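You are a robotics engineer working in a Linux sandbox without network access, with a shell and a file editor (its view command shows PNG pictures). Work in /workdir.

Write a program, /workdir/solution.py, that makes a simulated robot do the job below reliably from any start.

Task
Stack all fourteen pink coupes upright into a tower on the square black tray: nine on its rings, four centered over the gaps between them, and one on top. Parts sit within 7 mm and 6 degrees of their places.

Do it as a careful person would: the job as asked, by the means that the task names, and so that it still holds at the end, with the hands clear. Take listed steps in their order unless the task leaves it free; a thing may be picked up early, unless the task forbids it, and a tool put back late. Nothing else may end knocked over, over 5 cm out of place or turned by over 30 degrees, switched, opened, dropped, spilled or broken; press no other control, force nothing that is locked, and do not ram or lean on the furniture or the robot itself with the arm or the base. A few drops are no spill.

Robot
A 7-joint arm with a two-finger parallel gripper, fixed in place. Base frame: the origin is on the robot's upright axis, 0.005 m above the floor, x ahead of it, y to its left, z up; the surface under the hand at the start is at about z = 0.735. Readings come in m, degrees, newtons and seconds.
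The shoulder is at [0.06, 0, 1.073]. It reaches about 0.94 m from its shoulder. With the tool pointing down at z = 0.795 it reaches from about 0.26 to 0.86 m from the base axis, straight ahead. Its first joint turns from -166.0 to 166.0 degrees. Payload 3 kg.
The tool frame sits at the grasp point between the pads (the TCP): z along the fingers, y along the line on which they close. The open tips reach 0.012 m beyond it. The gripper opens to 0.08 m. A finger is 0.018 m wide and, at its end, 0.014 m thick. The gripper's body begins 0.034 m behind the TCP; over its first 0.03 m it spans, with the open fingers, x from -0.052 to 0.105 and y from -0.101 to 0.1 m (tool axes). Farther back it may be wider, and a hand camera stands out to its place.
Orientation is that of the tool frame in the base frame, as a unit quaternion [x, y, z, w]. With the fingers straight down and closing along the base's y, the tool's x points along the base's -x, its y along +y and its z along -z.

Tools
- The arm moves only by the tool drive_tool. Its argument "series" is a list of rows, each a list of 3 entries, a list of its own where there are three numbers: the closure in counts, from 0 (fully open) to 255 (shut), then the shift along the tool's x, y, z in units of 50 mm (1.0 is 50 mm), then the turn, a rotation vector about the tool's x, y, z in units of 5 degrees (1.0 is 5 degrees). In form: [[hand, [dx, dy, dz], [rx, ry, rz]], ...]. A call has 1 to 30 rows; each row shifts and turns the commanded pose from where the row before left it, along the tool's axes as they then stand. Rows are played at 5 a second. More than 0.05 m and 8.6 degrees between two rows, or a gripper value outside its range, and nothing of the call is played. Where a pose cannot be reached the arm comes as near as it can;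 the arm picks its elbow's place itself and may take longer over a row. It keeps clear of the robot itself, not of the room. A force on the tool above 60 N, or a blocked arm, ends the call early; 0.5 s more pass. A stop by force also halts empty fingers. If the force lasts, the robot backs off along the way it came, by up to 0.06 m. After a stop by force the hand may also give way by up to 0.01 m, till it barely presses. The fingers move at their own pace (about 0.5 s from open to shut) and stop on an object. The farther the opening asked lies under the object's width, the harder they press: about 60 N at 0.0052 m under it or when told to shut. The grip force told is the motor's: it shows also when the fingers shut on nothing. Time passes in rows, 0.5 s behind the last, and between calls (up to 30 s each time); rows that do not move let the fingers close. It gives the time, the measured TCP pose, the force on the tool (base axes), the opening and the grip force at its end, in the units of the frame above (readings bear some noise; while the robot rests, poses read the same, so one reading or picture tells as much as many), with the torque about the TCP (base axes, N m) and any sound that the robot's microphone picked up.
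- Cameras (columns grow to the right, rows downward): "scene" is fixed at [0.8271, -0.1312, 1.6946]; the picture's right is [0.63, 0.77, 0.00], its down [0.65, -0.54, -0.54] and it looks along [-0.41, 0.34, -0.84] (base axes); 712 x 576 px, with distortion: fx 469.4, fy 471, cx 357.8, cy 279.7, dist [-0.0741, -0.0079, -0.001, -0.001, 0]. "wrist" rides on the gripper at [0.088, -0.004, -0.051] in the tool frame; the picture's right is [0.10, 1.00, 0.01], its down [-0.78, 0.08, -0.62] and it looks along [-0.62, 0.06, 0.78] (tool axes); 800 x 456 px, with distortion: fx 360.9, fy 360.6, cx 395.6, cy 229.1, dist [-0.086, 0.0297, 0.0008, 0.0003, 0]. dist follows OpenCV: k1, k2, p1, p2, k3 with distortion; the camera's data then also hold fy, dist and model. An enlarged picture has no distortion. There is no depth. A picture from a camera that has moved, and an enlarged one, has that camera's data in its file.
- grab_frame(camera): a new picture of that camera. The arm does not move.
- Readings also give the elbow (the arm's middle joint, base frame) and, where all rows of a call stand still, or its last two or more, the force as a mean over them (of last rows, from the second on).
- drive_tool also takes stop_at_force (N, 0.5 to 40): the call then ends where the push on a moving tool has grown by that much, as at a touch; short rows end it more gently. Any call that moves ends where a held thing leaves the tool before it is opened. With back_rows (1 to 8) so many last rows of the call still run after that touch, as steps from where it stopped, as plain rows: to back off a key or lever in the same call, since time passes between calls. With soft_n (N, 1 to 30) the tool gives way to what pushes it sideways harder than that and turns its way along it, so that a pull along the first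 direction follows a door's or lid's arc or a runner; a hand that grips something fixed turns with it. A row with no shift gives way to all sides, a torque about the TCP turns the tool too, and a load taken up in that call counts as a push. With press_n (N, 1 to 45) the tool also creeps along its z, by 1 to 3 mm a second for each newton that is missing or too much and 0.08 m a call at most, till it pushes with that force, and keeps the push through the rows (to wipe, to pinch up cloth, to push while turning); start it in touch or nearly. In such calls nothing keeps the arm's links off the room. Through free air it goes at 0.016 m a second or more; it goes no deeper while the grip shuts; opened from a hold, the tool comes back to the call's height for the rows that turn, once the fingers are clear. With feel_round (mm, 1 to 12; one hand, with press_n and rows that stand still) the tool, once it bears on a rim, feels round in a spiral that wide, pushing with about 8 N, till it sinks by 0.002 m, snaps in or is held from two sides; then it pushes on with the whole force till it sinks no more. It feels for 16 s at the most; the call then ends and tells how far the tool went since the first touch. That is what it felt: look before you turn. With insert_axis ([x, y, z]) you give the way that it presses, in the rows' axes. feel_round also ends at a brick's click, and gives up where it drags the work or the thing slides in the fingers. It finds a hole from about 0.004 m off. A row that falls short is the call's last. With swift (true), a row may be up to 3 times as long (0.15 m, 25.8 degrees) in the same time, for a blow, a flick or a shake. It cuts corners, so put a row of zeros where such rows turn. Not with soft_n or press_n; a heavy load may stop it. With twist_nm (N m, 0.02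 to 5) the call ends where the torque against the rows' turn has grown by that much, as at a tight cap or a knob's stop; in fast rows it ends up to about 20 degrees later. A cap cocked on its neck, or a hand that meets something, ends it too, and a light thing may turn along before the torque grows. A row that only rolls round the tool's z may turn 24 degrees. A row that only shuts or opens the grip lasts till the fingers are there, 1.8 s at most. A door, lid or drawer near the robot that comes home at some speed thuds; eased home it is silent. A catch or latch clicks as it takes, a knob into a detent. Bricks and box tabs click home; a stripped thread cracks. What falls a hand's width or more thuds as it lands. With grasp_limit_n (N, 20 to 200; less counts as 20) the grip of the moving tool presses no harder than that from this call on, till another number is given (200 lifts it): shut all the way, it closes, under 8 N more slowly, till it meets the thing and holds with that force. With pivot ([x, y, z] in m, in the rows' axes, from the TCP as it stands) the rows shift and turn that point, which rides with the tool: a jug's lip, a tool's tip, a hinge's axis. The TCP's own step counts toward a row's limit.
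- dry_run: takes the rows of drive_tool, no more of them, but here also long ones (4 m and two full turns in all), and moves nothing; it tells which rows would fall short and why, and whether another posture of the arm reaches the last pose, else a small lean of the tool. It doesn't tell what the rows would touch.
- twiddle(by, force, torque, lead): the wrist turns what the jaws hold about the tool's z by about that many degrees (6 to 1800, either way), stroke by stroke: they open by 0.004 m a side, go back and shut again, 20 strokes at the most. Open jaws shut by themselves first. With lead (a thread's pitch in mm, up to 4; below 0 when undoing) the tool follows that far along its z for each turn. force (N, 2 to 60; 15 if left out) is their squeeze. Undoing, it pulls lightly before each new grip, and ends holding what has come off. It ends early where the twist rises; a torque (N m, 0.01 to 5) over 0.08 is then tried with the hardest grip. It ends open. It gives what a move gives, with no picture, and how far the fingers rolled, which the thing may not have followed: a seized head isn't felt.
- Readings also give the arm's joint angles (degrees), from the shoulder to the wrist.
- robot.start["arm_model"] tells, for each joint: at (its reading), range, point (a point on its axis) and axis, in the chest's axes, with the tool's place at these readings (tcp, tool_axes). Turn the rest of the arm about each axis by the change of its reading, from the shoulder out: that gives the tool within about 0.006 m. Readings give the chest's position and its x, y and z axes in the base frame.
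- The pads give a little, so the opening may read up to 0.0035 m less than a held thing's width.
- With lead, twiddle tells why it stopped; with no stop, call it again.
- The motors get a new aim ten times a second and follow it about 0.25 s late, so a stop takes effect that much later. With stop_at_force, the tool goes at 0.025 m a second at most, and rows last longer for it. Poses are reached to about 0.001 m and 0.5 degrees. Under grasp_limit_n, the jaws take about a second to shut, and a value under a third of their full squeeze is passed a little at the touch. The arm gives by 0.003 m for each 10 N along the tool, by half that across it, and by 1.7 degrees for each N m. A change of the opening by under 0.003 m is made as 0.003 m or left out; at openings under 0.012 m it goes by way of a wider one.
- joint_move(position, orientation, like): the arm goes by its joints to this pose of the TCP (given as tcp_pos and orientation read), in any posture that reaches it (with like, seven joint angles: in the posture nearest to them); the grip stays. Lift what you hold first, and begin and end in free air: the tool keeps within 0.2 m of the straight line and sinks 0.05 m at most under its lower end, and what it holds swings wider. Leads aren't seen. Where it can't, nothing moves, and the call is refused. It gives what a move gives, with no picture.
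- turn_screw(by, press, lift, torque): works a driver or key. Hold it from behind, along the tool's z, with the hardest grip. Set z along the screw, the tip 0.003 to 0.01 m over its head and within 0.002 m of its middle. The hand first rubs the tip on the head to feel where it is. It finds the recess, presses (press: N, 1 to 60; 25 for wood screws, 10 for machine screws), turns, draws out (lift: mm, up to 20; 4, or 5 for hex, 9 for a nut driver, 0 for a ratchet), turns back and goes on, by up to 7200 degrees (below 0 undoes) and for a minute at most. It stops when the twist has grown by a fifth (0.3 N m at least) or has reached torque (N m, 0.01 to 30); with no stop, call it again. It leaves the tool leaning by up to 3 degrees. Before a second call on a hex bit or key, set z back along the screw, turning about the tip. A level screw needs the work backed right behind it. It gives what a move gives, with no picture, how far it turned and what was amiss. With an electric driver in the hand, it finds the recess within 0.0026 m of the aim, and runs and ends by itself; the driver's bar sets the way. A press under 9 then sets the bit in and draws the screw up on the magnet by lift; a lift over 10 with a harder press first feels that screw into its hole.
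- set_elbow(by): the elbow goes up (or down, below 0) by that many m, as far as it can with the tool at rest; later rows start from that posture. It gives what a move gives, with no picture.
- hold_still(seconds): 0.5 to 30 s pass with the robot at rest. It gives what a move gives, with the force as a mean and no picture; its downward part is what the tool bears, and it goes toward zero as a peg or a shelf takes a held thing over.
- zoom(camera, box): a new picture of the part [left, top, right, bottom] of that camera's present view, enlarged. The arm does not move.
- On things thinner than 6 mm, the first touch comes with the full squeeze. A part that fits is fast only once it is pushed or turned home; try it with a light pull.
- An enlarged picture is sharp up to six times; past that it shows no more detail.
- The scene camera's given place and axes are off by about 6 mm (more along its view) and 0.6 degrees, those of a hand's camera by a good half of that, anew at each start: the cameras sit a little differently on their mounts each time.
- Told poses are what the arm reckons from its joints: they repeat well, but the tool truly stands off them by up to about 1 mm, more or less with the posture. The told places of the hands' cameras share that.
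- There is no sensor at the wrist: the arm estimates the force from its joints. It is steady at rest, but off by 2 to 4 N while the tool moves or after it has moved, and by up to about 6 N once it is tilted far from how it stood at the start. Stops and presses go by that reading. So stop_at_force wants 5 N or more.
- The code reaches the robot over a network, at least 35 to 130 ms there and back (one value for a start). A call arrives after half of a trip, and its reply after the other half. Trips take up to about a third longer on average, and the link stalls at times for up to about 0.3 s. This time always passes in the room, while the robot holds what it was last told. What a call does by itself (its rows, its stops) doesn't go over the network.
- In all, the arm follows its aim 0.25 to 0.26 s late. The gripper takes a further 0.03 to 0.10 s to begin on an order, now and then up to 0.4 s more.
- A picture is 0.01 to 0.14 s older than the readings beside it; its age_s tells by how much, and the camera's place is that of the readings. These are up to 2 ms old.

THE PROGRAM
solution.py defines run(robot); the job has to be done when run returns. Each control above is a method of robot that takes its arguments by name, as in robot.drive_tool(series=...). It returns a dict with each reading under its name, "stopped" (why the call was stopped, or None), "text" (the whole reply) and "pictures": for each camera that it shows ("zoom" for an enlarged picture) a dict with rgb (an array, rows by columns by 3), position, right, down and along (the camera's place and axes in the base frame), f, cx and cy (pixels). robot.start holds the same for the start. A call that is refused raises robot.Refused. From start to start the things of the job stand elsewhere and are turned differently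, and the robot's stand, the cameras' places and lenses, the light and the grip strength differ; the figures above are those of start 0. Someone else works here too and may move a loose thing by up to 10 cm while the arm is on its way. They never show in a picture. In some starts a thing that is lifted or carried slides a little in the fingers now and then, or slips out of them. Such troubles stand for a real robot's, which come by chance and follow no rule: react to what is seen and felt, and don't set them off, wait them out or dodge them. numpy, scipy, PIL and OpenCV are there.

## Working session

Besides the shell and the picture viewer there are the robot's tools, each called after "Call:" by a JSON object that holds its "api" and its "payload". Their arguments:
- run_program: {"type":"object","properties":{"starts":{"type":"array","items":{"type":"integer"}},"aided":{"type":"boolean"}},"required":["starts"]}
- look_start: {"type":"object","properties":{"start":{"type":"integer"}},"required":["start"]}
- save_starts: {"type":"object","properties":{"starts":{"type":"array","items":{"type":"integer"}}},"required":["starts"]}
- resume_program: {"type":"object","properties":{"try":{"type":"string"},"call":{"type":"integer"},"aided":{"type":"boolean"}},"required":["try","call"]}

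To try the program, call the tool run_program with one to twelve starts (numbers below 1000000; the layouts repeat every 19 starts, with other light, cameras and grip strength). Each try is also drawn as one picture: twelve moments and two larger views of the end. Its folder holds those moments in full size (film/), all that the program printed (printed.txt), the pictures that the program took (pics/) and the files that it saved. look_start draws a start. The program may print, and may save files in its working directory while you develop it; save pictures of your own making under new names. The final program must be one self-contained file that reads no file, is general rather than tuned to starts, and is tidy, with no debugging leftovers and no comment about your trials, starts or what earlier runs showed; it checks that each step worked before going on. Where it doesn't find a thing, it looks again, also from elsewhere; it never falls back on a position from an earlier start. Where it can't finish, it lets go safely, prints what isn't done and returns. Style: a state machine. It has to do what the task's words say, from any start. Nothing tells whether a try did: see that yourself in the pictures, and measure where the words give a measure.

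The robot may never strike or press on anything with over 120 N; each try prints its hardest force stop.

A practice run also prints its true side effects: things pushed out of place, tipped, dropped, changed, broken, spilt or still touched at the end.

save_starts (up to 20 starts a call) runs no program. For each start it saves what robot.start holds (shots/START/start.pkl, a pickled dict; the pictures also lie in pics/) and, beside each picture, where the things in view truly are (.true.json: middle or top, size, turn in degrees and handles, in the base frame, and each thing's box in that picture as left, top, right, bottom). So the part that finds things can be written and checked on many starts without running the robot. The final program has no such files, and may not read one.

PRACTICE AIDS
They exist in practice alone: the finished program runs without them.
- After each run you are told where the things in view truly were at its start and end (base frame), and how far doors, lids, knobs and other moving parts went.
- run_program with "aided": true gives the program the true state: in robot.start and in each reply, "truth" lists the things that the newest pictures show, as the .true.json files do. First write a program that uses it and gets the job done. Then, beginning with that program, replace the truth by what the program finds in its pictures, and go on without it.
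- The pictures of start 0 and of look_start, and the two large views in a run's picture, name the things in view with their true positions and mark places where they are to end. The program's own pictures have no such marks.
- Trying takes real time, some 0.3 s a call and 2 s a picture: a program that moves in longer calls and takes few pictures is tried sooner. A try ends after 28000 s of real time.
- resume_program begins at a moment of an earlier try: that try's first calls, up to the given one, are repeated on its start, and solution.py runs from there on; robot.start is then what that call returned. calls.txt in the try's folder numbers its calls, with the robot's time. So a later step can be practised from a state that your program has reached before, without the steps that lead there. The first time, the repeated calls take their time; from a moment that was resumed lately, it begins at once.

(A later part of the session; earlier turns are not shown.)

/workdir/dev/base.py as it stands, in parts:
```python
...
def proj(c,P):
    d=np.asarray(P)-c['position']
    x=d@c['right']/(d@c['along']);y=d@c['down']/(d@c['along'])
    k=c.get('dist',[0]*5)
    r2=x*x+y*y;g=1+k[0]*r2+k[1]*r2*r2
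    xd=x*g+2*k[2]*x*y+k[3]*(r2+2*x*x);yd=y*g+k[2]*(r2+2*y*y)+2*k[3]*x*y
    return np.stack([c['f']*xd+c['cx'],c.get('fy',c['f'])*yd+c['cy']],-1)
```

View /workdir/dev/m.png

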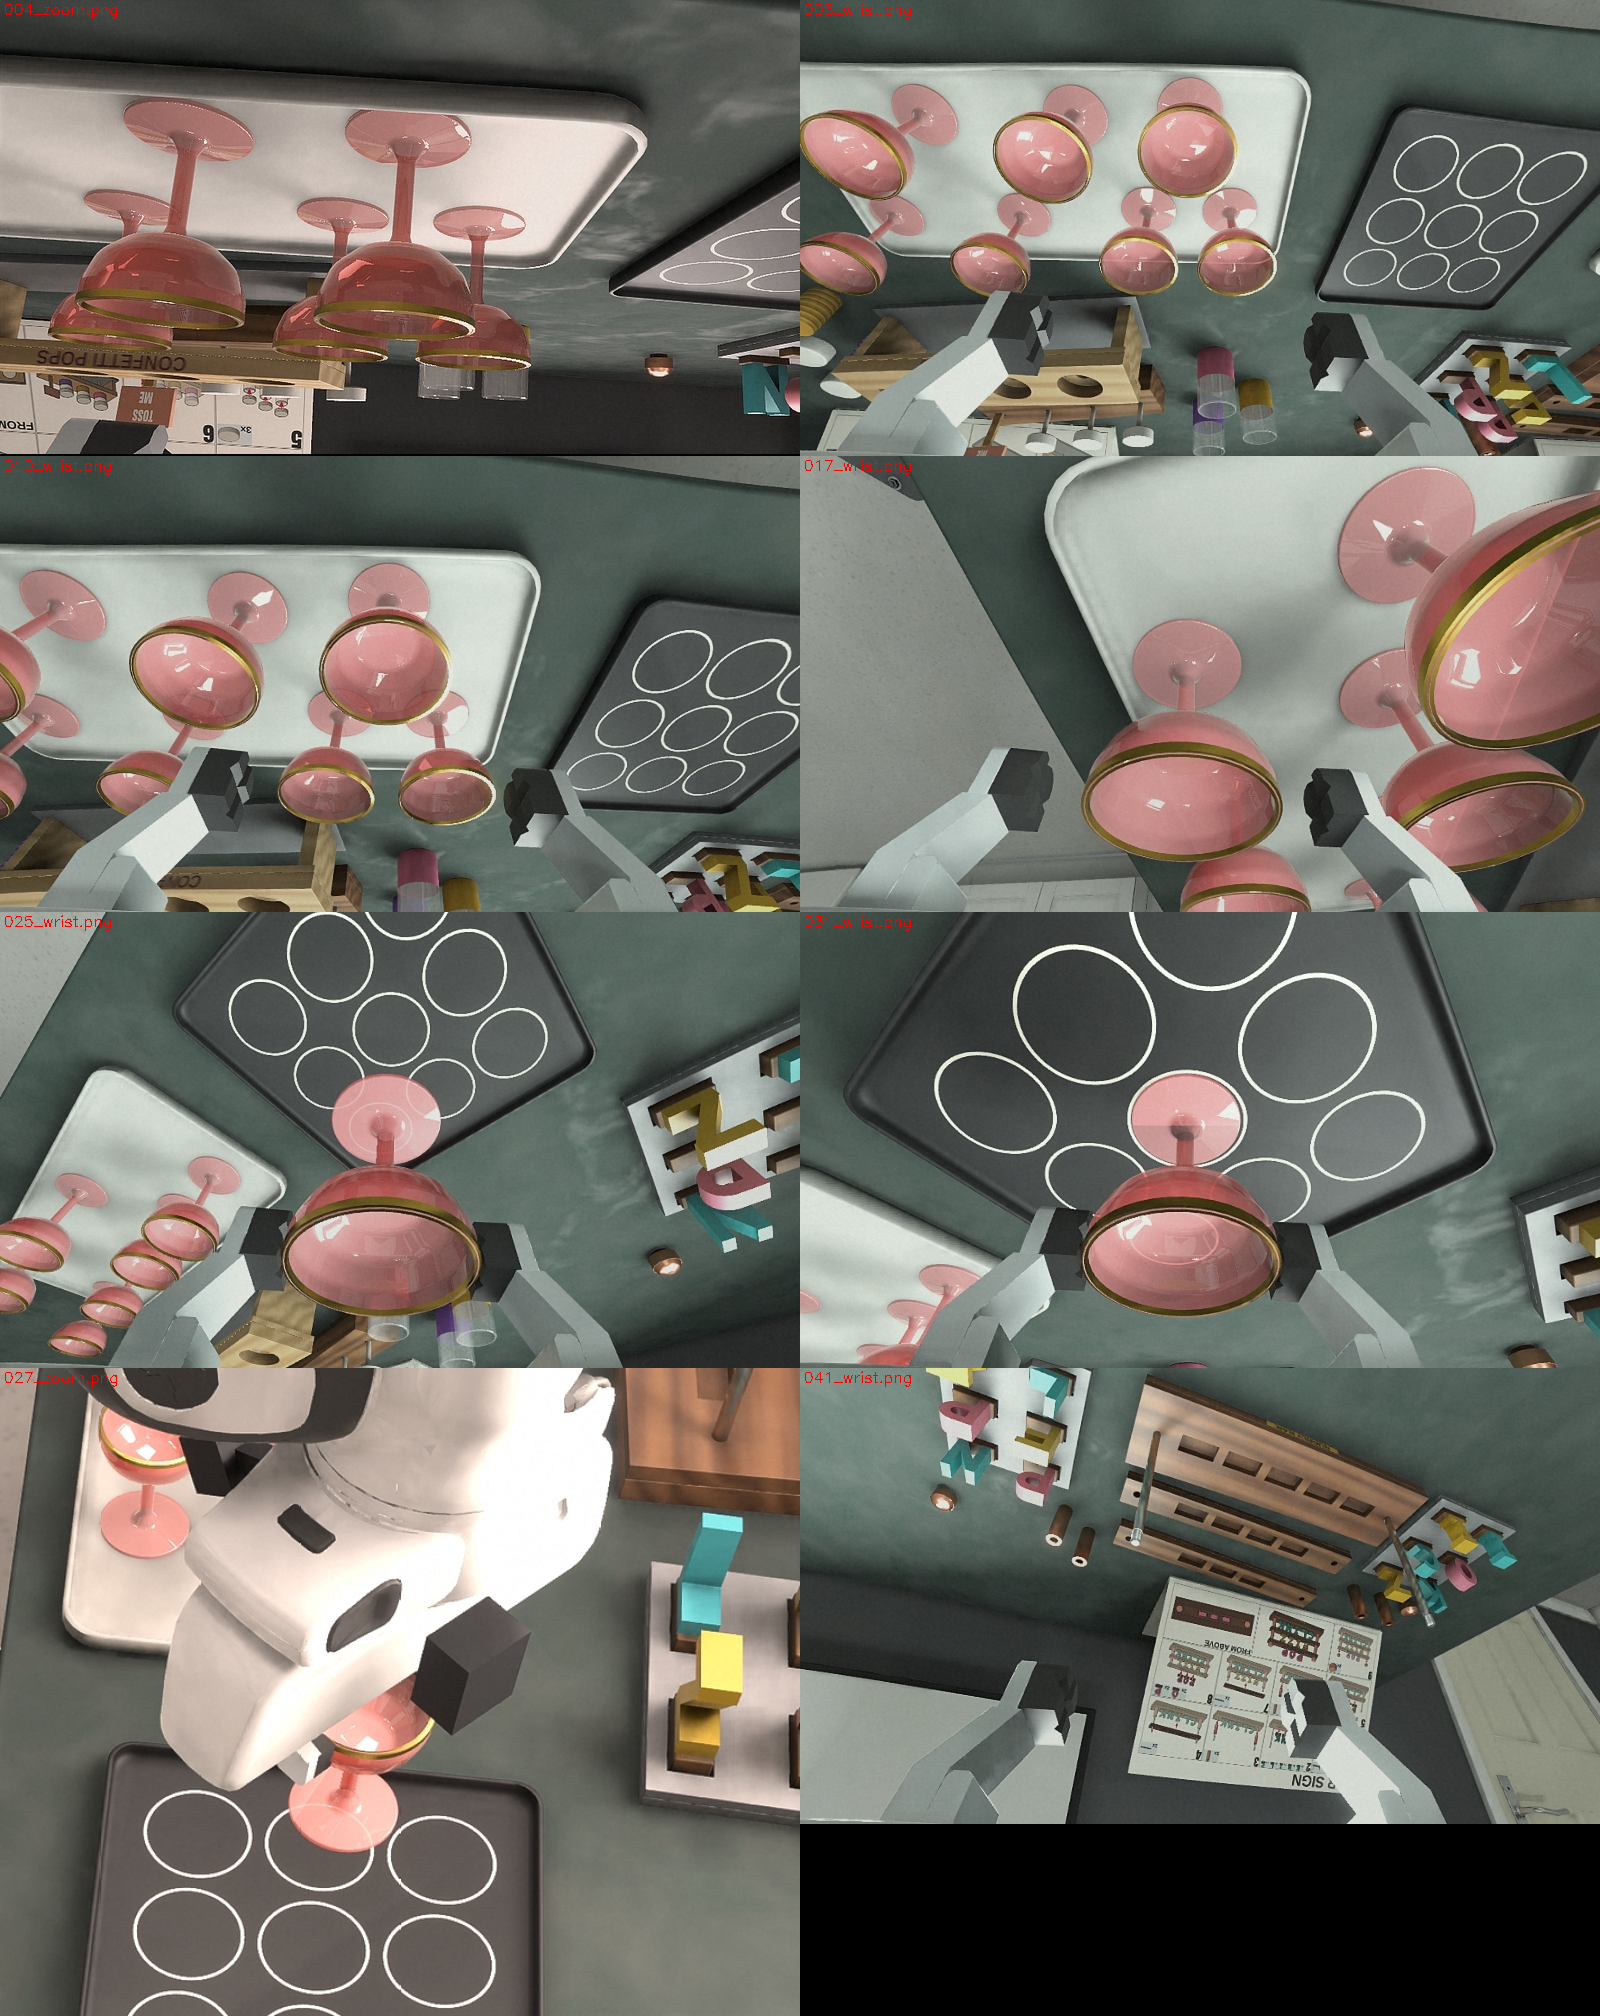

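```bash
cd /workdir; cat > dev/ov2.py <<'E'
import pickle, json, numpy as np
from scipy.spatial.transform import Rotation as Rot
np.set_printoptions(precision=3,suppress=True,linewidth=200)
for s in range(20):
    d=pickle.load(open(f'shots/{s}/start.pkl','rb'))
    R=Rot.from_quat(d['orientation']).as_matrix(); w=d['pictures']['wrist']
    th={}
    for c in ('scene','wrist'):
        for t in json.load(open(f'shots/{s}/pics/000_{c}.true.json'))['things']:
            th[(t['name'],tuple(t['centre']))]=t
    P=np.array([t['centre'] for t in th.values() if t['name']=='tasting coupe'])
    r=np.sort(np.hypot(P[:,0]-.06,P[:,1]))[::-1]
    print(s,R.T@(w['position']-d['tcp_pos']),R.T@w['along'],R.T@w['right'],r[:5],d['arm_model']['point'][0],d['chest position'],d['orientation'])
E
python3 dev/ov2.py
```

```text
0 [ 0.088 -0.004 -0.051] [-0.62   0.058  0.783] [0.1   0.995 0.006] [0.762 0.75  0.679 0.673 0.653] [0.06, 0.0, 0.0] [0.0001, -0.0, 1.0729] [0.0, 1.0, 0.0, 0.0]
1 [ 0.095 -0.005 -0.051] [-0.534  0.004  0.845] [-0.014  1.    -0.014] [0.788 0.73  0.72  0.661 0.658] [0.06, 0.0, 0.0] [0.0, -0.0001, 1.073] [0.001, 1.0, 0.0, -0.001]
2 [ 0.088 -0.003 -0.05 ] [-0.527  0.053  0.848] [-0.015  0.997 -0.071] [0.732 0.665 0.658 0.65  0.647] [0.06, 0.0, 0.0] [0.0001, 0.0001, 1.073] [-0.001, 1.0, -0.001, 0.0]
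3 [ 0.083 -0.003 -0.048] [-0.574 -0.02   0.819] [-0.02  1.    0.01] [0.748 0.68  0.674 0.618 0.609] [0.06, 0.0, 0.0] [0.0002, -0.0001, 1.0729] [0.0, 1.0, 0.0, 0.0]
4 [ 0.091 -0.005 -0.05 ] [-0.62  -0.007  0.784] [-0.054  0.998 -0.034] [0.798 0.731 0.727 0.686 0.64 ] [0.06, 0.0, 0.0] [-0.0001, -0.0001, 1.073] [-0.002, 1.0, 0.0, 0.0]
5 [ 0.087 -0.003 -0.049] [-0.614 -0.057  0.787] [-0.065  0.998  0.021] [0.707 0.682 0.657 0.653 0.607] [0.06, 0.0, 0.0] [-0.0001, -0.0001, 1.0731] [0.001, 1.0, 0.0, 0.0]
6 [ 0.087  0.005 -0.051] [-0.525 -0.055  0.849] [-0.058  0.998  0.029] [0.758 0.717 0.702 0.689 0.683] [0.06, 0.0, 0.0] [0.0, -0.0001, 1.0729] [-0.001, 1.0, 0.0, 0.001]
7 [ 0.087  0.001 -0.048] [-0.504  0.061  0.862] [ 0.095  0.995 -0.015] [0.703 0.675 0.633 0.612 0.609] [0.06, 0.0, 0.0] [0.0, 0.0001, 1.0731] [0.0, 1.0, 0.0, 0.0]
8 [ 0.096 -0.002 -0.052] [-0.593 -0.044  0.804] [-0.091  0.996 -0.012] [0.797 0.789 0.765 0.752 0.709] [0.06, 0.0, 0.0] [0.0, -0.0001, 1.073] [0.0, 1.0, 0.0, 0.0]
9 [ 0.092 -0.001 -0.049] [-0.567  0.04   0.823] [-0.042  0.996 -0.077] [0.835 0.782 0.772 0.769 0.74 ] [0.06, 0.0, 0.0] [0.0002, 0.0, 1.0729] [0.0, 1.0, 0.0, 0.0]
10 [ 0.087 -0.004 -0.048] [-0.566 -0.029  0.824] [-0.081  0.997 -0.02 ] [0.856 0.787 0.758 0.75  0.749] [0.06, 0.0, 0.0] [0.0, 0.0002, 1.0731] [0.0, 1.0, 0.0, 0.0]
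11 [ 0.086  0.001 -0.052] [-0.505 -0.044  0.862] [0.027 0.997 0.067] [0.728 0.718 0.69  0.658 0.648] [0.06, 0.0, 0.0] [0.0001, 0.0, 1.0729] [0.001, 1.0, 0.001, 0.0]
12 [ 0.095  0.005 -0.053] [-0.495  0.064  0.866] [ 0.113  0.994 -0.009] [0.861 0.802 0.772 0.772 0.746] [0.06, 0.0, 0.0] [-0.0002, 0.0001, 1.0729] [-0.002, 1.0, -0.001, -0.001]
13 [ 0.091  0.005 -0.049] [-0.531  0.054  0.846] [0.108 0.994 0.004] [0.708 0.679 0.634 0.625 0.622] [0.06, 0.0, 0.0] [0.0, -0.0001, 1.073] [0.0, 1.0, 0.0, 0.0]
14 [ 0.091  0.003 -0.051] [-0.603 -0.04   0.797] [0.03  0.997 0.073] [0.788 0.781 0.763 0.749 0.717] [0.06, 0.0, 0.0] [-0.0001, -0.0, 1.0732] [-0.001, 1.0, 0.0, 0.0]
15 [ 0.086 -0.001 -0.047] [-0.619 -0.014  0.785] [-0.065  0.997 -0.033] [0.793 0.751 0.715 0.71  0.702] [0.06, 0.0, 0.0] [-0.0, 0.0, 1.0729] [-0.002, 1.0, -0.001, 0.0]
16 [ 0.086 -0.005 -0.048] [-0.496  0.022  0.868] [ 0.015  1.    -0.017] [0.69  0.677 0.617 0.616 0.611] [0.06, 0.0, 0.0] [0.0, -0.0, 1.073] [0.0, 1.0, 0.0, 0.0]
17 [ 0.087 -0.002 -0.048] [-0.604 -0.021  0.797] [-0.066  0.998 -0.024] [0.691 0.657 0.623 0.613 0.603] [0.06, 0.0, 0.0] [-0.0002, -0.0001, 1.0729] [0.0, 1.0, 0.0, 0.0]
18 [ 0.089  0.005 -0.05 ] [-0.564  0.028  0.826] [0.088 0.996 0.026] [0.804 0.76  0.74  0.727 0.719] [0.06, 0.0, 0.0] [-0.0001, -0.0, 1.0729] [-0.001, 1.0, 0.0, 0.001]
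19 [ 0.087 -0.005 -0.051] [-0.524  0.02   0.851] [ 0.014  1.    -0.014] [0.762 0.75  0.679 0.673 0.653] [0.06, 0.0, 0.0] [0.0, -0.0001, 1.0728] [-0.001, 1.0, 0.0, 0.0]
```

```bash
cd /workdir; cat > solution.py <<'E'
import numpy as np, pickle, cv2
from scipy.spatial.transform import Rotation as Rot
UP=np.array([0,0,1.])
DOWN=np.diag([-1.,1.,-1.])
def attitude(yaw,lean=0):
    return Rot.from_euler('ZY',[yaw,-lean],degrees=True).as_matrix()@DOWN
def wrap(a,low=-180): return (a-low)%360+low
def heading(R): return np.degrees(np.arctan2(-R[0,1],R[1,1]))
def grid(xs,ys,zs): return np.stack(np.meshgrid(xs,ys,zs),-1).reshape(-1,3)
class Arm:
    def __init__(s,robot):
        s.robot=robot; s.closure=0; s.note(robot.start); s.n=0; s.truth=robot.start['truth']
        m=robot.start['arm_model']; P=np.array(m['point'])
        s.shoulder=P[1]+robot.start['chest position']
        s.span=np.linalg.norm(P[3]-P[1])+np.linalg.norm(P[5]-P[3])
        off=np.array(m['tcp'])-P[5]; s.along=off@np.array(m['axis'][6]); s.across=np.sqrt(off@off-s.along**2)
        s.camera=s.R.T@(robot.start['pictures']['wrist']['position']-s.p)
        w=robot.start['pictures']['wrist']; g=w['along']-0.16*w['down']; s.gaze=s.R.T@g/np.linalg.norm(g)
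        print(s.span,s.along,s.across)
    def note(s,r):
        s.r=r; s.p=np.array(r['tcp_pos'],float); s.R=Rot.from_quat(r['orientation']).as_matrix()
        return r
    def az(s,p): return np.degrees(np.arctan2(p[1]-s.shoulder[1],p[0]-s.shoulder[0]))
    def twist(s,p,R): return wrap(heading(R)-s.az(p),-135)
    def spare(s,p,R):
        v=p-s.along*R[:,2]-s.shoulder; a=v@R[:,2]
        return s.span-np.hypot(a,np.sqrt(v@v-a*a)-s.across)
    def move(s,*legs,tag='',**kw):
        rows=[];p,R=s.p,s.R
        for q,Q,step in legs:
            Q=R if Q is None else Q
            y0=s.twist(p,R)+s.az(p); y1=s.twist(q,Q)+s.az(q)
            t0=Rot.from_matrix(attitude(y0).T@R).as_rotvec(); t1=Rot.from_matrix(attitude(y1).T@Q).as_rotvec()
            n=int(max(1,np.ceil(np.linalg.norm(q-p)/step),np.ceil((abs(y1-y0)+np.degrees(np.linalg.norm(t1-t0)))/8)))
            d=(q-p)/n
            for f in np.arange(1,n+1)/n:
                N=attitude(y0+f*(y1-y0))@Rot.from_rotvec(t0+f*(t1-t0)).as_matrix()
                rows.append([s.closure,(R.T@d/.05).tolist(),(Rot.from_matrix(R.T@N).as_rotvec(degrees=True)/5).tolist()]); R=N
            p=q
        for i in range(0,len(rows),30):
            r=s.note(s.robot.drive_tool(series=rows[i:i+30],**kw))
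            if r['stopped']: break
        er=Rot.from_matrix(s.R@R.T).as_rotvec(degrees=True)
        extra=[l for l in r['text'].split('\n') if l.split(':')[0] not in ('time_s','tcp_pos','orientation','ft_force','mean force','ft_torque','opening','gripper_force','joint angles','elbow','chest position','chest axes') and not l.startswith('joints allow')]
        print(tag,'t',r['time_s'],'err',((s.p-p)*1000).round(1),er.round(1),'F',r['ft_force'],'op',r['opening'],r['gripper_force'],extra, s.near(r))
        return r
    def near(s,r):
        return [(((np.array(t['centre'])-s.p)*1000).round(0).tolist(),t['tilt']) for t in r['truth'] if t['name']=='tasting coupe' and np.linalg.norm((np.array(t['centre'])-s.p)[:2])<0.025]
    def jaws(s,w): s.closure=int(np.clip(round(255*(1-w/.08)),0,255))
    def pic(s,tag,cam='wrist'):
        r=s.robot.grab_frame(camera=cam); s.n+=1
        c=dict(r['pictures'][cam]); c['rgb']=cv2.imencode('.jpg',c['rgb'][...,::-1],[cv2.IMWRITE_JPEG_QUALITY,98,cv2.IMWRITE_JPEG_SAMPLING_FACTOR,cv2.IMWRITE_JPEG_SAMPLING_FACTOR_444])[1]
        pickle.dump(dict(cam=c,p=s.p,R=s.R,truth=r['truth'],opening=s.r['opening']),open('f%03d_%s.pkl'%(s.n,tag),'wb'))
        return r['truth']
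    def view(s,T,yaw,lean,height):
        R=attitude(yaw,lean); g=R@s.gaze; c=R@s.camera
        d=(T[2]-height-c[2])/g[2]
        return T-d*g-c,R
def hand_points(w,cam):
    L=np.linspace
    tip=grid(L(-.009,.009,5),w/2+L(0,.015,5),[.012,-.008])
    up=grid(L(-.0105,.0105,3),w/2+L(0,.027,4),[-.012,-.025])
    f=np.vstack([tip,up]); f=np.vstack([f,f*[1,-1,1]])
    body=grid(L(-.032,.032,5),L(-.104,.104,15),[-.036,-.1])
    back=grid([-.052],L(-.025,.025,3),[-.034,-.1])
    camb=grid(L(.04,cam[0]+.022,6),cam[1]+L(-.026,.026,4),[cam[2]+.017,-.1])
    a=np.radians(np.arange(0,360,10)); wr=np.stack([.09*np.cos(a),.09*np.sin(a),a*0-.1],1)
    return f,np.vstack([body,back,camb,wr])
def clearance(P,obs):
    if len(obs)==0: return 1.
    obs=np.array(obs)
    dr=np.linalg.norm(P[:,None,:2]-obs[None,:,:2],axis=2)-obs[:,3]; dz=P[:,None,2]-obs[:,2]
    return (np.hypot(np.maximum(dr,0),np.maximum(dz,0))+np.minimum(np.maximum(dr,dz),0)).min()
def run(robot):
    a=Arm(robot); T=robot.start['truth']
    top=lambda t: np.array([*t['centre'][:2],t['foot_top_z'][1]])
    tray=[t for t in T if t['name']=='square drip tray'][0]
    c0=[t for t in T if t['name']=='tasting coupe'][0]; D,H=c0['size'][0],c0['size'][2]
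    cs=[top(t) for t in T if t['name']=='tasting coupe']; print(len(cs))
    z0=tray['foot_top_z'][0]+.0035; tc=np.array([*tray['centre'][:2],z0]); pitch=tray['size'][0]*.0562/.206
    a.move((np.array([*a.p[:2],max(a.p[2],z0+.25)]),None,.05))
    for tw,lean in ((0,25),(-75,0),(0,0),(0,-28),(75,0),(150,-10)):
        a.move((*a.view(tc,a.az(tc)+tw,lean,z0+.23),.05),tag='cal'); a.pic('cal')
    P=np.array(cs)
    for side in (1,-1):
        g=P[[side*(a.az(p)-a.az(tc))>0 for p in P]]; m=g.mean(0)
        for tw in (35*side,0,-35*side):
            a.move((*a.view(m+.05*np.array([*m[:2],0])/np.hypot(*m[:2]),a.az(m)+tw,5,z0+.33),.05),tag='sur'); a.pic('sur')
    a.pic('scene','scene')
    slots=[(0,0,0),(0,1,0),(1,0,0),(-1,0,0),(0,-1,0),(1,1,0),(-1,1,0),(1,-1,0),(-1,-1,0),(.5,.5,1),(-.5,.5,1),(.5,-.5,1),(-.5,-.5,1),(0,0,2)]
    placed=[]
    hp=hand_points(D+.012,a.camera); hq=hand_points(D+.008,a.camera)
    def best(c,obs,h,leans,post):
        out=[]
        for lean in leans:
            for tw in range(-100,190,5):
                R=attitude(a.az(c)+tw,lean); p=c-.003*UP
                if a.spare(p,R)<.012 or a.spare(p+.04*UP,R)<.012: continue
                cf=clearance(h[0]@R.T+p,obs); cb=clearance(h[1]@R.T+p,obs)
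                out.append((min(cf,.008)*1000+min(cb-.008,0)*1000-abs(lean)*.1-abs(wrap(a.az(c)+tw-45))*post,tw,lean,cf,cb))
        return max(out) if out else (-99,0,0,0,0)
    def slot(k):
        i,j,t=slots[k]; r=Rot.from_euler('z',tray['yaw'],degrees=True).apply([i*pitch,j*pitch,0])
        return np.array([*tray['centre'][:2],z0+(t+1)*H])+r
    k=0
    def aftermath():
        robot.hold_still(seconds=2)
        for t in a.pic('lost'):
            if t['name']=='tasting coupe': print('   ',t['centre'],t['tilt'])
        a.jaws(.08); a.move((np.array([*a.p[:2],z0+.28]),None,.04)); a.pic('lost')
        for t in a.pic('lostscene','scene'):
            if t['name']=='tasting coupe' and t['tilt']>3: print('  tipped ',t)
    for it in range(18):
        if k==14 or not cs: break
        opts=[]
        for i,c in enumerate(cs):
            obs=[[*o,D/2] for j,o in enumerate(cs) if j!=i and np.linalg.norm(o-c)<.2]+[[*o,D/2] for o in placed]
            b=best(c,obs,hp,(0,) if a.spare(c,attitude(0))>.014 else (8,16,24,30),.04)
            opts.append((b[0]-np.hypot(*c[:2])*2,i,b))
        _,i,b=max(opts); c=cs.pop(i); R=attitude(a.az(c)+b[1],b[2]); print('PICK',k,c,np.round(b,4))
        zt=max(z0+.2,max([o[2] for o in placed]+[0])+.04)
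        a.jaws(D+.012)
        a.move((np.array([*a.p[:2],max(a.p[2],zt)]),None,.04),(np.array([*c[:2],zt]),R,.05),(c+.07*UP,R,.03),tag='hover')
        tr=a.pic('hover'); n=min([top(t) for t in tr if t['name']=='tasting coupe'],key=lambda p:np.linalg.norm(p-c))
        if np.linalg.norm(n-c)>.003:
            print('MOVED',c,n)
            al=[top(t) for t in tr if t['name']=='tasting coupe']
            cs+=[p for p in al if min(np.linalg.norm(p-o) for o in cs+placed+[UP])>.008]; continue
        a.move((c+.02*UP,R,.02),tag='low')
        a.move((c-.003*UP,R,.008),tag='down')
        a.jaws(0); a.move((a.p,a.R,1),tag='shut',grasp_limit_n=20)
        g=slot(k); b2=best(g,[[*o,D/2] for o in placed+cs],hq,(b[2],),.005); Q=attitude(a.az(g)+b2[1],b2[2]); print('PLACE',np.round(b2,4))
        zt=max(z0+.2,max([o[2] for o in placed]+[0])+H+.025)
        r=a.move((np.array([*a.p[:2],zt]),None,.025),tag='lift')
        if not r['stopped']: r=a.move((np.array([*g[:2],zt]),Q,.04),tag='carry')
        if r['stopped'] or r['opening']<.03:
            print('LOST'); aftermath(); continue
        tr=a.pic('held')
        for t in tr:
            if t['name']=='square drip tray' and np.linalg.norm(np.array(t['centre'])-tray['centre'])>.002:
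                print('TRAYMOVED',t); tray=t; g=slot(k); a.move((np.array([*g[:2],zt]),Q,.04))
        a.move((np.array([*g[:2],zt-.01]),Q,.02),(g+.008*UP,Q,.02),tag='lower')
        a.move((g-.010*UP,Q,.002),tag='touch',stop_at_force=5)
        a.jaws(D+.008); a.move((a.p,a.R,1),tag='open')
        a.move((a.p+.02*UP,None,.01),(a.p+.08*UP,None,.03),tag='up')
        tr=a.pic('check'); t=min([t for t in tr if t['name']=='tasting coupe'],key=lambda t:np.linalg.norm(top(t)-g))
        print('RESULT',k,((top(t)-g)*1000).round(1),t['tilt'])
        placed.append(g); k+=1
    a.move((a.p+.05*UP,None,.03)); a.move((*a.view(tc+H*1.5*UP,a.az(tc),15,a.p[2]),.04)); a.pic('end'); a.pic('endscene','scene')
E
cat > dev/pitch.py <<'E'
import pickle,sys,cv2,numpy as np
sys.path.insert(0,'dev'); from base import *
for f in ('runs/002_start0/f010.pkl','runs/002_start0/f003.pkl'):
    c=pickle.load(open(f,'rb'))['pictures']['wrist']
    g=np.mgrid[-.12:.12:.0002,-.12:.12:.0002]; P=np.stack([g[0]+.433,g[1]+.402,g[0]*0+.7385],-1)
    uv=proj(c,P).astype(np.float32); im=cv2.remap(c['rgb'],uv[...,0],uv[...,1],1)
    cn,_=cv2.findContours((im.min(2)>160).astype(np.uint8),cv2.RETR_LIST,1)
    E=[cv2.fitEllipse(k) for k in cn if len(k)>400]
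    E=[e for e in E if 200<e[1][0]<270 and e[1][1]<270]
    for e in E: print(np.round(np.array(e[0])*.2,1),np.round(np.array(e[1])*.2,1))
    C=np.array([e[0] for e in E])*.2; d=np.linalg.norm(C[:,None]-C,axis=2); print(d[(d>40)&(d<70)].mean())
E
python3 dev/pitch.py
```

```text
[ 80.4 158. ] [48.1 48.2]
[198.3 119.2] [46.3 46.4]
[119.9 118.9] [46.5 46.6]
[ 41.3 118.6] [46.4 46.6]
[198.3 119.2] [49.3 49.4]
[119.9 118.9] [49.3 49.4]
[ 41.4 118.6] [49.2 49.4]
[159.4  79.8] [46.4 46.5]
[80.9 79.5] [46.4 46.6]
[159.4  79.8] [49.3 49.3]
[80.9 79.6] [49.1 49.5]
[120.6  41.9] [45.  47.1]
55.32647510764909
[112.3 200.2] [45.9 46.4]
[112.2 200.4] [49.4 49.7]
[ 73.1 160.8] [46.1 46.4]
[151.4 161.3] [47.9 48.3]
[ 73.1 160.9] [49.2 49.8]
[112.3 121.9] [46.1 46.4]
[ 34.  121.5] [46.1 46.4]
[190.5 122.3] [47.8 48. ]
[112.2 121.8] [49.3 49.6]
[ 34.  121.4] [49.1 49.3]
[73.2 82.5] [46.  46.1]
[151.4  82.9] [47.8 48.1]
[73.2 82.5] [49.4 49.5]
[112.3  43.6] [46.  46.1]
[112.3  43.6] [49.2 49.4]
55.37736717221932
```

```bash
cd /workdir; sed -i 's/\*.0562\/.206/*.0568\/.206/' solution.py; cp solution.py dev/aided1.py
```

```text
(no output)
```

Call:
{"api": "run_program", "payload": {"starts": [1,12,7], "aided": true}}

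```text
start 1: the program ran to its end; ended at 305 s after 212 calls; force stops 0; side effects: none; picture: runs/003_start1/film.png
truly, at the start (base frame, m): square drip tray middle [0.455, 0.335, 0.745], turned -30.0 degrees; tasting coupe middle [0.096, 0.652, 0.783], turned 139.0 degrees; tasting coupe middle [0.102, 0.578, 0.783], turned 30.0 degrees; tasting coupe middle [0.172, 0.614, 0.783], turned -146.0 degrees; tasting coupe middle [0.175, 0.513, 0.783], turned -172.0 degrees; tasting coupe middle [0.24, 0.571, 0.783], turned -129.0 degrees; tasting coupe middle [0.242, 0.478, 0.783], turned 23.0 degrees; tasting coupe middle [0.345, 0.512, 0.783], turned -4.0 degrees; tasting coupe middle [0.645, 0.195, 0.783], turned 136.0 degrees; tasting coupe middle [0.627, 0.109, 0.783], turned -136.0 degrees; tasting coupe middle [0.707, 0.133, 0.783], turned -30.0 degrees; tasting coupe middle [0.717, 0.03, 0.783], turned 23.0 degrees; tasting coupe middle [0.787, 0.066, 0.783], turned 176.0 degrees; tasting coupe middle [0.78, -0.012, 0.783], turned 72.0 degrees; tasting coupe middle [0.848, 0.023, 0.783], turned 120.0 degrees; gold z letter middle [0.473, 0.568, 0.774], turned -83.0 degrees
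truly, at the end (base frame, m): square drip tray middle [0.455, 0.335, 0.745], turned -30.0 degrees; tasting coupe middle [0.4, 0.367, 0.782], turned 110.0 degrees; tasting coupe middle [0.455, 0.335, 0.782], turned 29.0 degrees; tasting coupe middle [0.432, 0.422, 0.782], turned -157.0 degrees; tasting coupe middle [0.54, 0.358, 0.782], turned 157.0 degrees; tasting coupe middle [0.478, 0.25, 0.782], turned -153.0 degrees; tasting coupe middle [0.424, 0.281, 0.782], turned 42.0 degrees; tasting coupe middle [0.369, 0.313, 0.782], turned 127.0 degrees; tasting coupe middle [0.511, 0.303, 0.782], turned -179.0 degrees; tasting coupe middle [0.499, 0.347, 0.86], turned -33.0 degrees; tasting coupe middle [0.445, 0.381, 0.86], turned 18.0 degrees; tasting coupe middle [0.412, 0.323, 0.86], turned 173.0 degrees; tasting coupe middle [0.467, 0.293, 0.86], turned 73.0 degrees; tasting coupe middle [0.456, 0.335, 0.938], turned 119.0 degrees; pink tube middle [0.646, 0.336, 0.774], turned -7.0 degrees
.0], 0)]
carry t 274.7 err [ 0.3  1.5 -1.7] [-0.3 -0.4  0. ] F [-0.9, -0.5, -1.1] op 0.0588 16.8 [] [([1.0, 0.0, -36.0], 1)]
lower t 276.7 err [ 0.3 -0.3 -0.3] [ 0.1  0.1 -0.2] F [-0.8, 0.1, -0.5] op 0.0588 16.2 [] [([-0.0, -0.0, -36.0], 0)]
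touch t 278.9 err [ 0.  -0.1  8.1] [ 0.1  0.  -0.2] F [-0.7, 0.4, 0.4] op 0.0588 16.3 ["stopped in row 8: the force on the tool changed by as much as was asked; the commanded pose now lies on the row's line, as far along as the tool got"] [([0.0, -0.0, -37.0], 0)]
open t 279.9 err [ 0.   0.  -0.1] [-0. -0.  0.] F [-0.5, 0.5, -0.6] op 0.0676 0.0 [] [([0.0, -0.0, -36.0], 0)]
up t 281.6 err [-0.1 -0.3  0.7] [-0. -0.  0.] F [-0.1, 1.5, -2.4] op 0.0676 0.1 [] [([0.0, 0.0, -117.0], 0)]
RESULT 12 [ 0.1 -0.4  0.5] 0
PICK 13 [0.848 0.023 0.822] [ 7.9328 45.      0.      0.3397  0.2971]
hover t 285.5 err [ 1.2  1.7 -0.6] [-0.3  0.  -0. ] F [-0.6, -0.1, -0.7] op 0.0716 0.1 [] [([-1.0, -2.0, -108.0], 0)]
low t 287.0 err [-0.2  0.   0.1] [ 0.2  0.1 -0. ] F [-1.1, 0.6, -0.2] op 0.0716 0.1 [] [([0.0, 0.0, -59.0], 0)]
down t 288.2 err [ 0.5 -0.2 -0.3] [ 0.3  0.1 -0. ] F [-0.9, 0.7, -0.8] op 0.0716 0.1 [] [([-1.0, 0.0, -36.0], 0)]
shut t 290.1 err [-0.1  0.2  0.1] [-0.5  0.   0. ] F [-0.5, 0.7, -0.4] op 0.0584 16.2 [] [([-0.0, 0.0, -36.0], 0)]
PLACE [7.9985 5.     0.     0.063  0.109 ]
lift t 292.3 err [-0.8 -0.8 -1.2] [ 0. -0. -0.] F [-0.7, 0.2, -1.2] op 0.0584 16.3 [] [([-1.0, -0.0, -35.0], 0)]
carry t 295.6 err [-1.6 -2.   1. ] [ 0.  -0.4  0.5] F [0.5, 0.1, -2.5] op 0.058 16.6 [] [([-0.0, 0.0, -36.0], 0)]
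lower t 296.9 err [-0.4  0.7 -1.4] [ 0.1  0.3 -0.3] F [0.3, 1.1, 0.1] op 0.058 16.8 [] [([-1.0, -1.0, -201.0], 0), ([0.0, -1.0, -36.0], 0)]
touch t 299.2 err [0.7 0.2 7.4] [ 0.2  0.2 -0.3] F [-1.2, 1.3, 0.1] op 0.058 16.5 ["stopped in row 9: the force on the tool changed by as much as was asked; the commanded pose now lies on the row's line, as far along as the tool got"] [([-1.0, -0.0, -192.0], 0), ([0.0, -0.0, -36.0], 0)]
open t 300.3 err [-0.1  0.   0. ] [-0. -0. -0.] F [-1.1, 1.5, -0.5] op 0.068 0.1 [] [([-1.0, -0.0, -192.0], 0), ([0.0, -0.0, -36.0], 0)]
up t 302.1 err [-0.4 -0.1  0.4] [-0. -0. -0.] F [0.5, 0.9, -1.5] op 0.068 0.0 [] [([-0.0, -0.0, -272.0], 0), ([1.0, -0.0, -116.0], 0)]
RESULT 13 [1.  0.  0.5] 0
 t 303.4 err [-0.2  0.  -0.1] [-0. -0. -0.] F [-0.1, 0.8, -0.8] op 0.068 0.0 [] [([0.0, -0.0, -322.0], 0), ([1.0, -0.0, -166.0], 0)]
 t 304.8 err [-0.1 -0.8 -1. ] [-0.3 -0.4  0.2] F [-0.7, 0.6, -1.1] op 0.068 0.0 [] []

start 12: the program ran to its end; ended at 295 s after 216 calls; force stops 0; side effects: none; picture: runs/003_start12/film.png
truly, at the start (base frame, m): square drip tray middle [0.465, 0.449, 0.751], turned -53.0 degrees; tasting coupe middle [0.214, 0.847, 0.789], turned -120.0 degrees; tasting coupe middle [0.179, 0.763, 0.789], turned 49.0 degrees; tasting coupe middle [0.256, 0.778, 0.789], turned -97.0 degrees; tasting coupe middle [0.239, 0.698, 0.789], turned 130.0 degrees; tasting coupe middle [0.328, 0.724, 0.789], turned 103.0 degrees; tasting coupe middle [0.308, 0.64, 0.789], turned 80.0 degrees; tasting coupe middle [0.393, 0.667, 0.789], turned 91.0 degrees; tasting coupe middle [0.642, 0.314, 0.789], turned 108.0 degrees; tasting coupe middle [0.605, 0.252, 0.789], turned -103.0 degrees; tasting coupe middle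 [0.694, 0.234, 0.789], turned 161.0 degrees; tasting coupe middle [0.644, 0.16, 0.789], turned 22.0 degrees; tasting coupe middle [0.735, 0.154, 0.789], turned -148.0 degrees; tasting coupe middle [0.674, 0.084, 0.789], turned 79.0 degrees; tasting coupe middle [0.76, 0.081, 0.789], turned -35.0 degrees; serving tray middle [0.277, 0.718, 0.751], turned -44.0 degrees
truly, at the end (base frame, m): square drip tray middle [0.465, 0.449, 0.751], turned -53.0 degrees; tasting coupe middle [0.465, 0.449, 0.945], turned -136.0 degrees; tasting coupe middle [0.512, 0.44, 0.867], turned 48.0 degrees; tasting coupe middle [0.422, 0.454, 0.867], turned 9.0 degrees; tasting coupe middle [0.377, 0.46, 0.788], turned 165.0 degrees; tasting coupe middle [0.473, 0.491, 0.867], turned 142.0 degrees; tasting coupe middle [0.515, 0.487, 0.788], turned 83.0 degrees; tasting coupe middle [0.459, 0.404, 0.867], turned 92.0 degrees; tasting coupe middle [0.428, 0.499, 0.788], turned 154.0 degrees; tasting coupe middle [0.466, 0.449, 0.788], turned -104.0 degrees; tasting coupe middle [0.504, 0.399, 0.788], turned -157.0 degrees; tasting coupe middle [0.554, 0.436, 0.788], turned 58.0 degrees; tasting coupe middle [0.454, 0.36, 0.788], turned -108.0 degrees; tasting coupe middle [0.416, 0.411, 0.788], turned 70.0 degrees; tasting coupe middle [0.479, 0.538, 0.788], turned -10.0 degrees; gold z letter middle [0.546, 0.624, 0.782], turned -47.0 degrees
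66.1 err [-0.6 -0.2  1.4] [-0.   0.2 -0.3] F [1.4, 1.0, -2.4] op 0.0583 22.0 [] [([1.0, -1.0, -36.0], 0)]
lower t 268.0 err [1.  0.8 0.6] [ 0.2 -0.3  0.2] F [2.3, 0.4, -0.8] op 0.0583 22.0 [] [([1.0, -1.0, -36.0], 1)]
touch t 270.1 err [ 0.2 -0.   8.1] [-0.2  0.2  0.3] F [0.9, -0.5, -1.4] op 0.0583 22.5 ["stopped in row 8: the force on the tool changed by as much as was asked; the commanded pose now lies on the row's line, as far along as the tool got"] [([1.0, -0.0, -36.0], 0)]
open t 271.1 err [0. 0. 0.] [-0. -0.  0.] F [0.8, -0.4, -1.8] op 0.0684 0.0 [] [([1.0, -1.0, -36.0], 0)]
up t 272.6 err [-0.2  0.   0.3] [ 0.1 -0.1 -0.1] F [1.0, 0.5, -1.2] op 0.0684 0.2 [] [([1.0, -1.0, -116.0], 0)]
RESULT 12 [ 1.2 -1.2  1.5] 0
PICK 13 [0.214 0.847 0.829] [  5.0128 -20.      24.       0.311    0.2646]
hover t 277.5 err [ 0.7  0.  -0.2] [ 0.   0.1 -0.1] F [1.8, -0.1, 2.3] op 0.0713 0.0 [] [([-1.0, 0.0, -110.0], 0)]
low t 278.8 err [0.3 0.5 0. ] [ 0.   0.1 -0.1] F [1.5, -2.1, 1.4] op 0.0713 0.1 [] [([-0.0, -1.0, -60.0], 0)]
down t 280.0 err [ 0.5 -0.8  0.2] [-0.2 -0.2 -0.1] F [1.2, -0.3, 1.9] op 0.0713 0.1 [] [([-1.0, 1.0, -37.0], 0)]
shut t 281.5 err [ 0.  -0.1 -0.3] [-0.1 -0.  -0.1] F [1.0, -0.4, 1.7] op 0.0598 22.1 [] [([2.0, -0.0, -36.0], 0)]
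PLACE [ 5.5896 -5.     24.      0.0604  0.0783]
lift t 283.7 err [-0.3 -0.2 -0.5] [-0.1 -0.1 -0. ] F [2.2, -0.3, 1.0] op 0.0598 21.9 [] [([1.0, -1.0, -36.0], 0)]
carry t 286.7 err [ 1.7  0.7 -1.7] [0.2 0.4 0.1] F [1.8, 1.0, 2.8] op 0.0598 22.1 [] [([0.0, -1.0, -37.0], 1), ([-1.0, -1.0, -218.0], 0)]
lower t 287.8 err [-0.5  0.1 -0.4] [ 0.1 -0.3  0.2] F [2.4, -1.7, 2.5] op 0.0598 21.9 [] [([1.0, -1.0, -36.0], 1), ([2.0, -0.0, -202.0], 0)]
touch t 289.8 err [-0.2  0.7  9.1] [-0.1 -0.2  0.2] F [1.0, -1.9, 2.5] op 0.0598 22.4 ["stopped in row 7: the force on the tool changed by as much as was asked; the commanded pose now lies on the row's line, as far along as the tool got"] [([0.0, -1.0, -37.0], 1), ([1.0, -1.0, -194.0], 0)]
open t 290.8 err [-0.1  0.   0. ] [-0.  0. -0.] F [1.3, -1.7, 2.1] op 0.068 0.1 [] [([0.0, -1.0, -37.0], 0), ([1.0, -1.0, -194.0], 0)]
up t 292.6 err [ 0.  -0.6  0. ] [-0.  0. -0.] F [2.8, -1.7, 1.0] op 0.068 0.1 [] [([0.0, -0.0, -117.0], 0), ([1.0, -0.0, -274.0], 0)]
RESULT 13 [0.  0.  1.5] 0
 t 293.7 err [-0.1  0.  -0. ] [-0.  0.  0.] F [1.5, -1.5, 0.2] op 0.068 0.0 [] [([0.0, -0.0, -167.0], 0), ([1.0, -0.0, -324.0], 0)]
 t 294.9 err [ 0.3  0.4 -0.4] [ 0.2  0.1 -0.1] F [2.0, 0.1, 1.1] op 0.068 0.1 [] []

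start 7: the program ran to its end; ended at 302 s after 212 calls; force stops 0; side effects: none; picture: runs/003_start7/film.png
truly, at the start (base frame, m): square drip tray middle [0.413, 0.348, 0.741], turned -41.0 degrees; tasting coupe middle [0.147, 0.698, 0.778], turned 19.0 degrees; tasting coupe middle [0.097, 0.608, 0.778], turned 118.0 degrees; tasting coupe middle [0.166, 0.624, 0.778], turned 64.0 degrees; tasting coupe middle [0.153, 0.547, 0.778], turned -41.0 degrees; tasting coupe middle [0.237, 0.556, 0.778], turned -147.0 degrees; tasting coupe middle [0.199, 0.491, 0.778], turned 45.0 degrees; tasting coupe middle [0.278, 0.489, 0.778], turned 128.0 degrees; tasting coupe middle [0.558, 0.193, 0.778], turned -51.0 degrees; tasting coupe middle [0.515, 0.13, 0.778], turned 76.0 degrees; tasting coupe middle [0.608, 0.136, 0.778], turned 110.0 degrees; tasting coupe middle [0.585, 0.064, 0.778], turned -43.0 degrees; tasting coupe middle [0.669, 0.061, 0.778], turned 66.0 degrees; tasting coupe middle [0.664, -0.025, 0.778], turned -95.0 degrees; tasting coupe middle [0.735, -0.01, 0.778], turned 88.0 degrees; pink tube middle [0.615, 0.4, 0.772], turned -46.0 degrees
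truly, at the end (base frame, m): square drip tray middle [0.413, 0.348, 0.741], turned -41.0 degrees; tasting coupe middle [0.407, 0.433, 0.777], turned -18.0 degrees; tasting coupe middle [0.456, 0.351, 0.852], turned 94.0 degrees; tasting coupe middle [0.498, 0.354, 0.777], turned 19.0 degrees; tasting coupe middle [0.416, 0.306, 0.852], turned -40.0 degrees; tasting coupe middle [0.42, 0.262, 0.777], turned 151.0 degrees; tasting coupe middle [0.41, 0.391, 0.852], turned -36.0 degrees; tasting coupe middle [0.328, 0.343, 0.777], turned 84.0 degrees; tasting coupe middle [0.413, 0.348, 0.927], turned -53.0 degrees; tasting coupe middle [0.412, 0.348, 0.777], turned 75.0 degrees; tasting coupe middle [0.371, 0.345, 0.852], turned 34.0 degrees; tasting coupe middle [0.454, 0.394, 0.777], turned -45.0 degrees; tasting coupe middle [0.459, 0.309, 0.777], turned 18.0 degrees; tasting coupe middle [0.366, 0.388, 0.777], turned -140.0 degrees; tasting coupe middle [0.373, 0.303, 0.777], turned 89.0 degrees; pink tube middle [0.615, 0.4, 0.772], turned -46.0 degrees
 [([0.0, 1.0, -34.0], 0)]
carry t 274.2 err [0.2 0.2 1. ] [ 0.  -0.1  0.1] F [2.0, 0.6, 1.6] op 0.0573 19.2 [] [([1.0, -0.0, -35.0], 0)]
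lower t 276.1 err [-0.1  0.5 -0.1] [0.5 0.  0.2] F [-0.2, -0.6, 0.8] op 0.0573 19.5 [] [([1.0, 1.0, -34.0], 1)]
touch t 278.3 err [-0.  -0.   7.7] [-0.1  0.1 -0.3] F [0.3, 2.0, -0.2] op 0.0573 19.3 ["stopped in row 8: the force on the tool changed by as much as was asked; the commanded pose now lies on the row's line, as far along as the tool got"] [([1.0, 0.0, -34.0], 0)]
open t 279.4 err [0. 0. 0.] [-0.  0. -0.] F [0.2, 1.7, -0.9] op 0.0663 0.1 [] [([1.0, 0.0, -34.0], 0)]
up t 281.1 err [ 0.4 -0.6  0.4] [-0.  0. -0.] F [-0.6, 1.6, 1.0] op 0.0663 0.0 [] [([0.0, 1.0, -115.0], 0)]
RESULT 12 [ 0.8 -0.   0.5] 0
PICK 13 [0.558 0.193 0.815] [ 7.953  25.      0.      0.0613  0.0387]
hover t 283.7 err [-0.3  0.1 -1.1] [ 0.2  0.2 -0. ] F [0.2, 2.2, 0.9] op 0.0704 0.1 [] [([0.0, -0.0, -106.0], 0)]
low t 285.0 err [0.5 0.6 0.1] [ 0.1 -0.2 -0. ] F [1.1, 0.4, -0.1] op 0.0704 0.1 [] [([-0.0, -1.0, -57.0], 0)]
down t 286.3 err [ 0.  -0.1  0.6] [-0.5 -0.1 -0. ] F [1.0, 2.4, 1.3] op 0.0704 0.0 [] [([0.0, 0.0, -35.0], 0)]
shut t 287.9 err [-0.2  0.1  0. ] [-0.   0.   0.2] F [0.8, 2.3, 1.1] op 0.057 19.6 [] [([0.0, 0.0, -35.0], 0)]
PLACE [7.9979 0.     0.     0.06   0.103 ]
lift t 290.1 err [-0.6 -0.6  0.1] [ 0.  0. -0.] F [-1.1, 3.5, 0.6] op 0.057 20.0 [] [([-0.0, -0.0, -35.0], 0)]
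carry t 292.7 err [ 1.6 -0.6  0.6] [ 0.3 -0.   0.1] F [-0.6, 1.5, 0.6] op 0.057 20.2 [] [([-1.0, 1.0, -34.0], 1), ([-3.0, 1.0, -212.0], 0)]
lower t 294.6 err [-0.8 -0.1 -0.4] [-0.   0.1 -0. ] F [-1.6, -1.2, 1.7] op 0.057 19.2 [] [([-0.0, 0.0, -35.0], 0), ([-0.0, 0.0, -194.0], 0)]
touch t 296.6 err [-0.4  0.2  8.2] [-0.2 -0.1  0.1] F [-1.0, 0.4, 2.3] op 0.057 20.0 ["stopped in row 7: the force on the tool changed by as much as was asked; the commanded pose now lies on the row's line, as far along as the tool got"] [([0.0, -0.0, -35.0], 0), ([-1.0, -0.0, -185.0], 0)]
open t 297.6 err [ 0.  -0.1  0. ] [-0. -0. -0.] F [-0.8, 0.1, 1.9] op 0.066 0.2 [] [([0.0, -0.0, -35.0], 0), ([-1.0, -0.0, -185.0], 0)]
up t 299.4 err [ 0.3 -0.3  0.3] [-0. -0.  0.] F [1.1, -0.2, 1.3] op 0.066 0.0 [] [([0.0, 0.0, -115.0], 0), ([-1.0, 0.0, -265.0], 0)]
RESULT 13 [0.  0.  0.5] 0
 t 300.6 err [0.1 0.1 0. ] [-0. -0. -0.] F [-0.3, 0.7, -0.6] op 0.066 0.1 [] [([0.0, 0.0, -165.0], 0), ([-1.0, 0.0, -315.0], 0)]
 t 302.0 err [-0.1 -0.  -0.7] [0.2 0.  0. ] F [1.1, 2.7, 0.9] op 0.066 0.1 [] []
```

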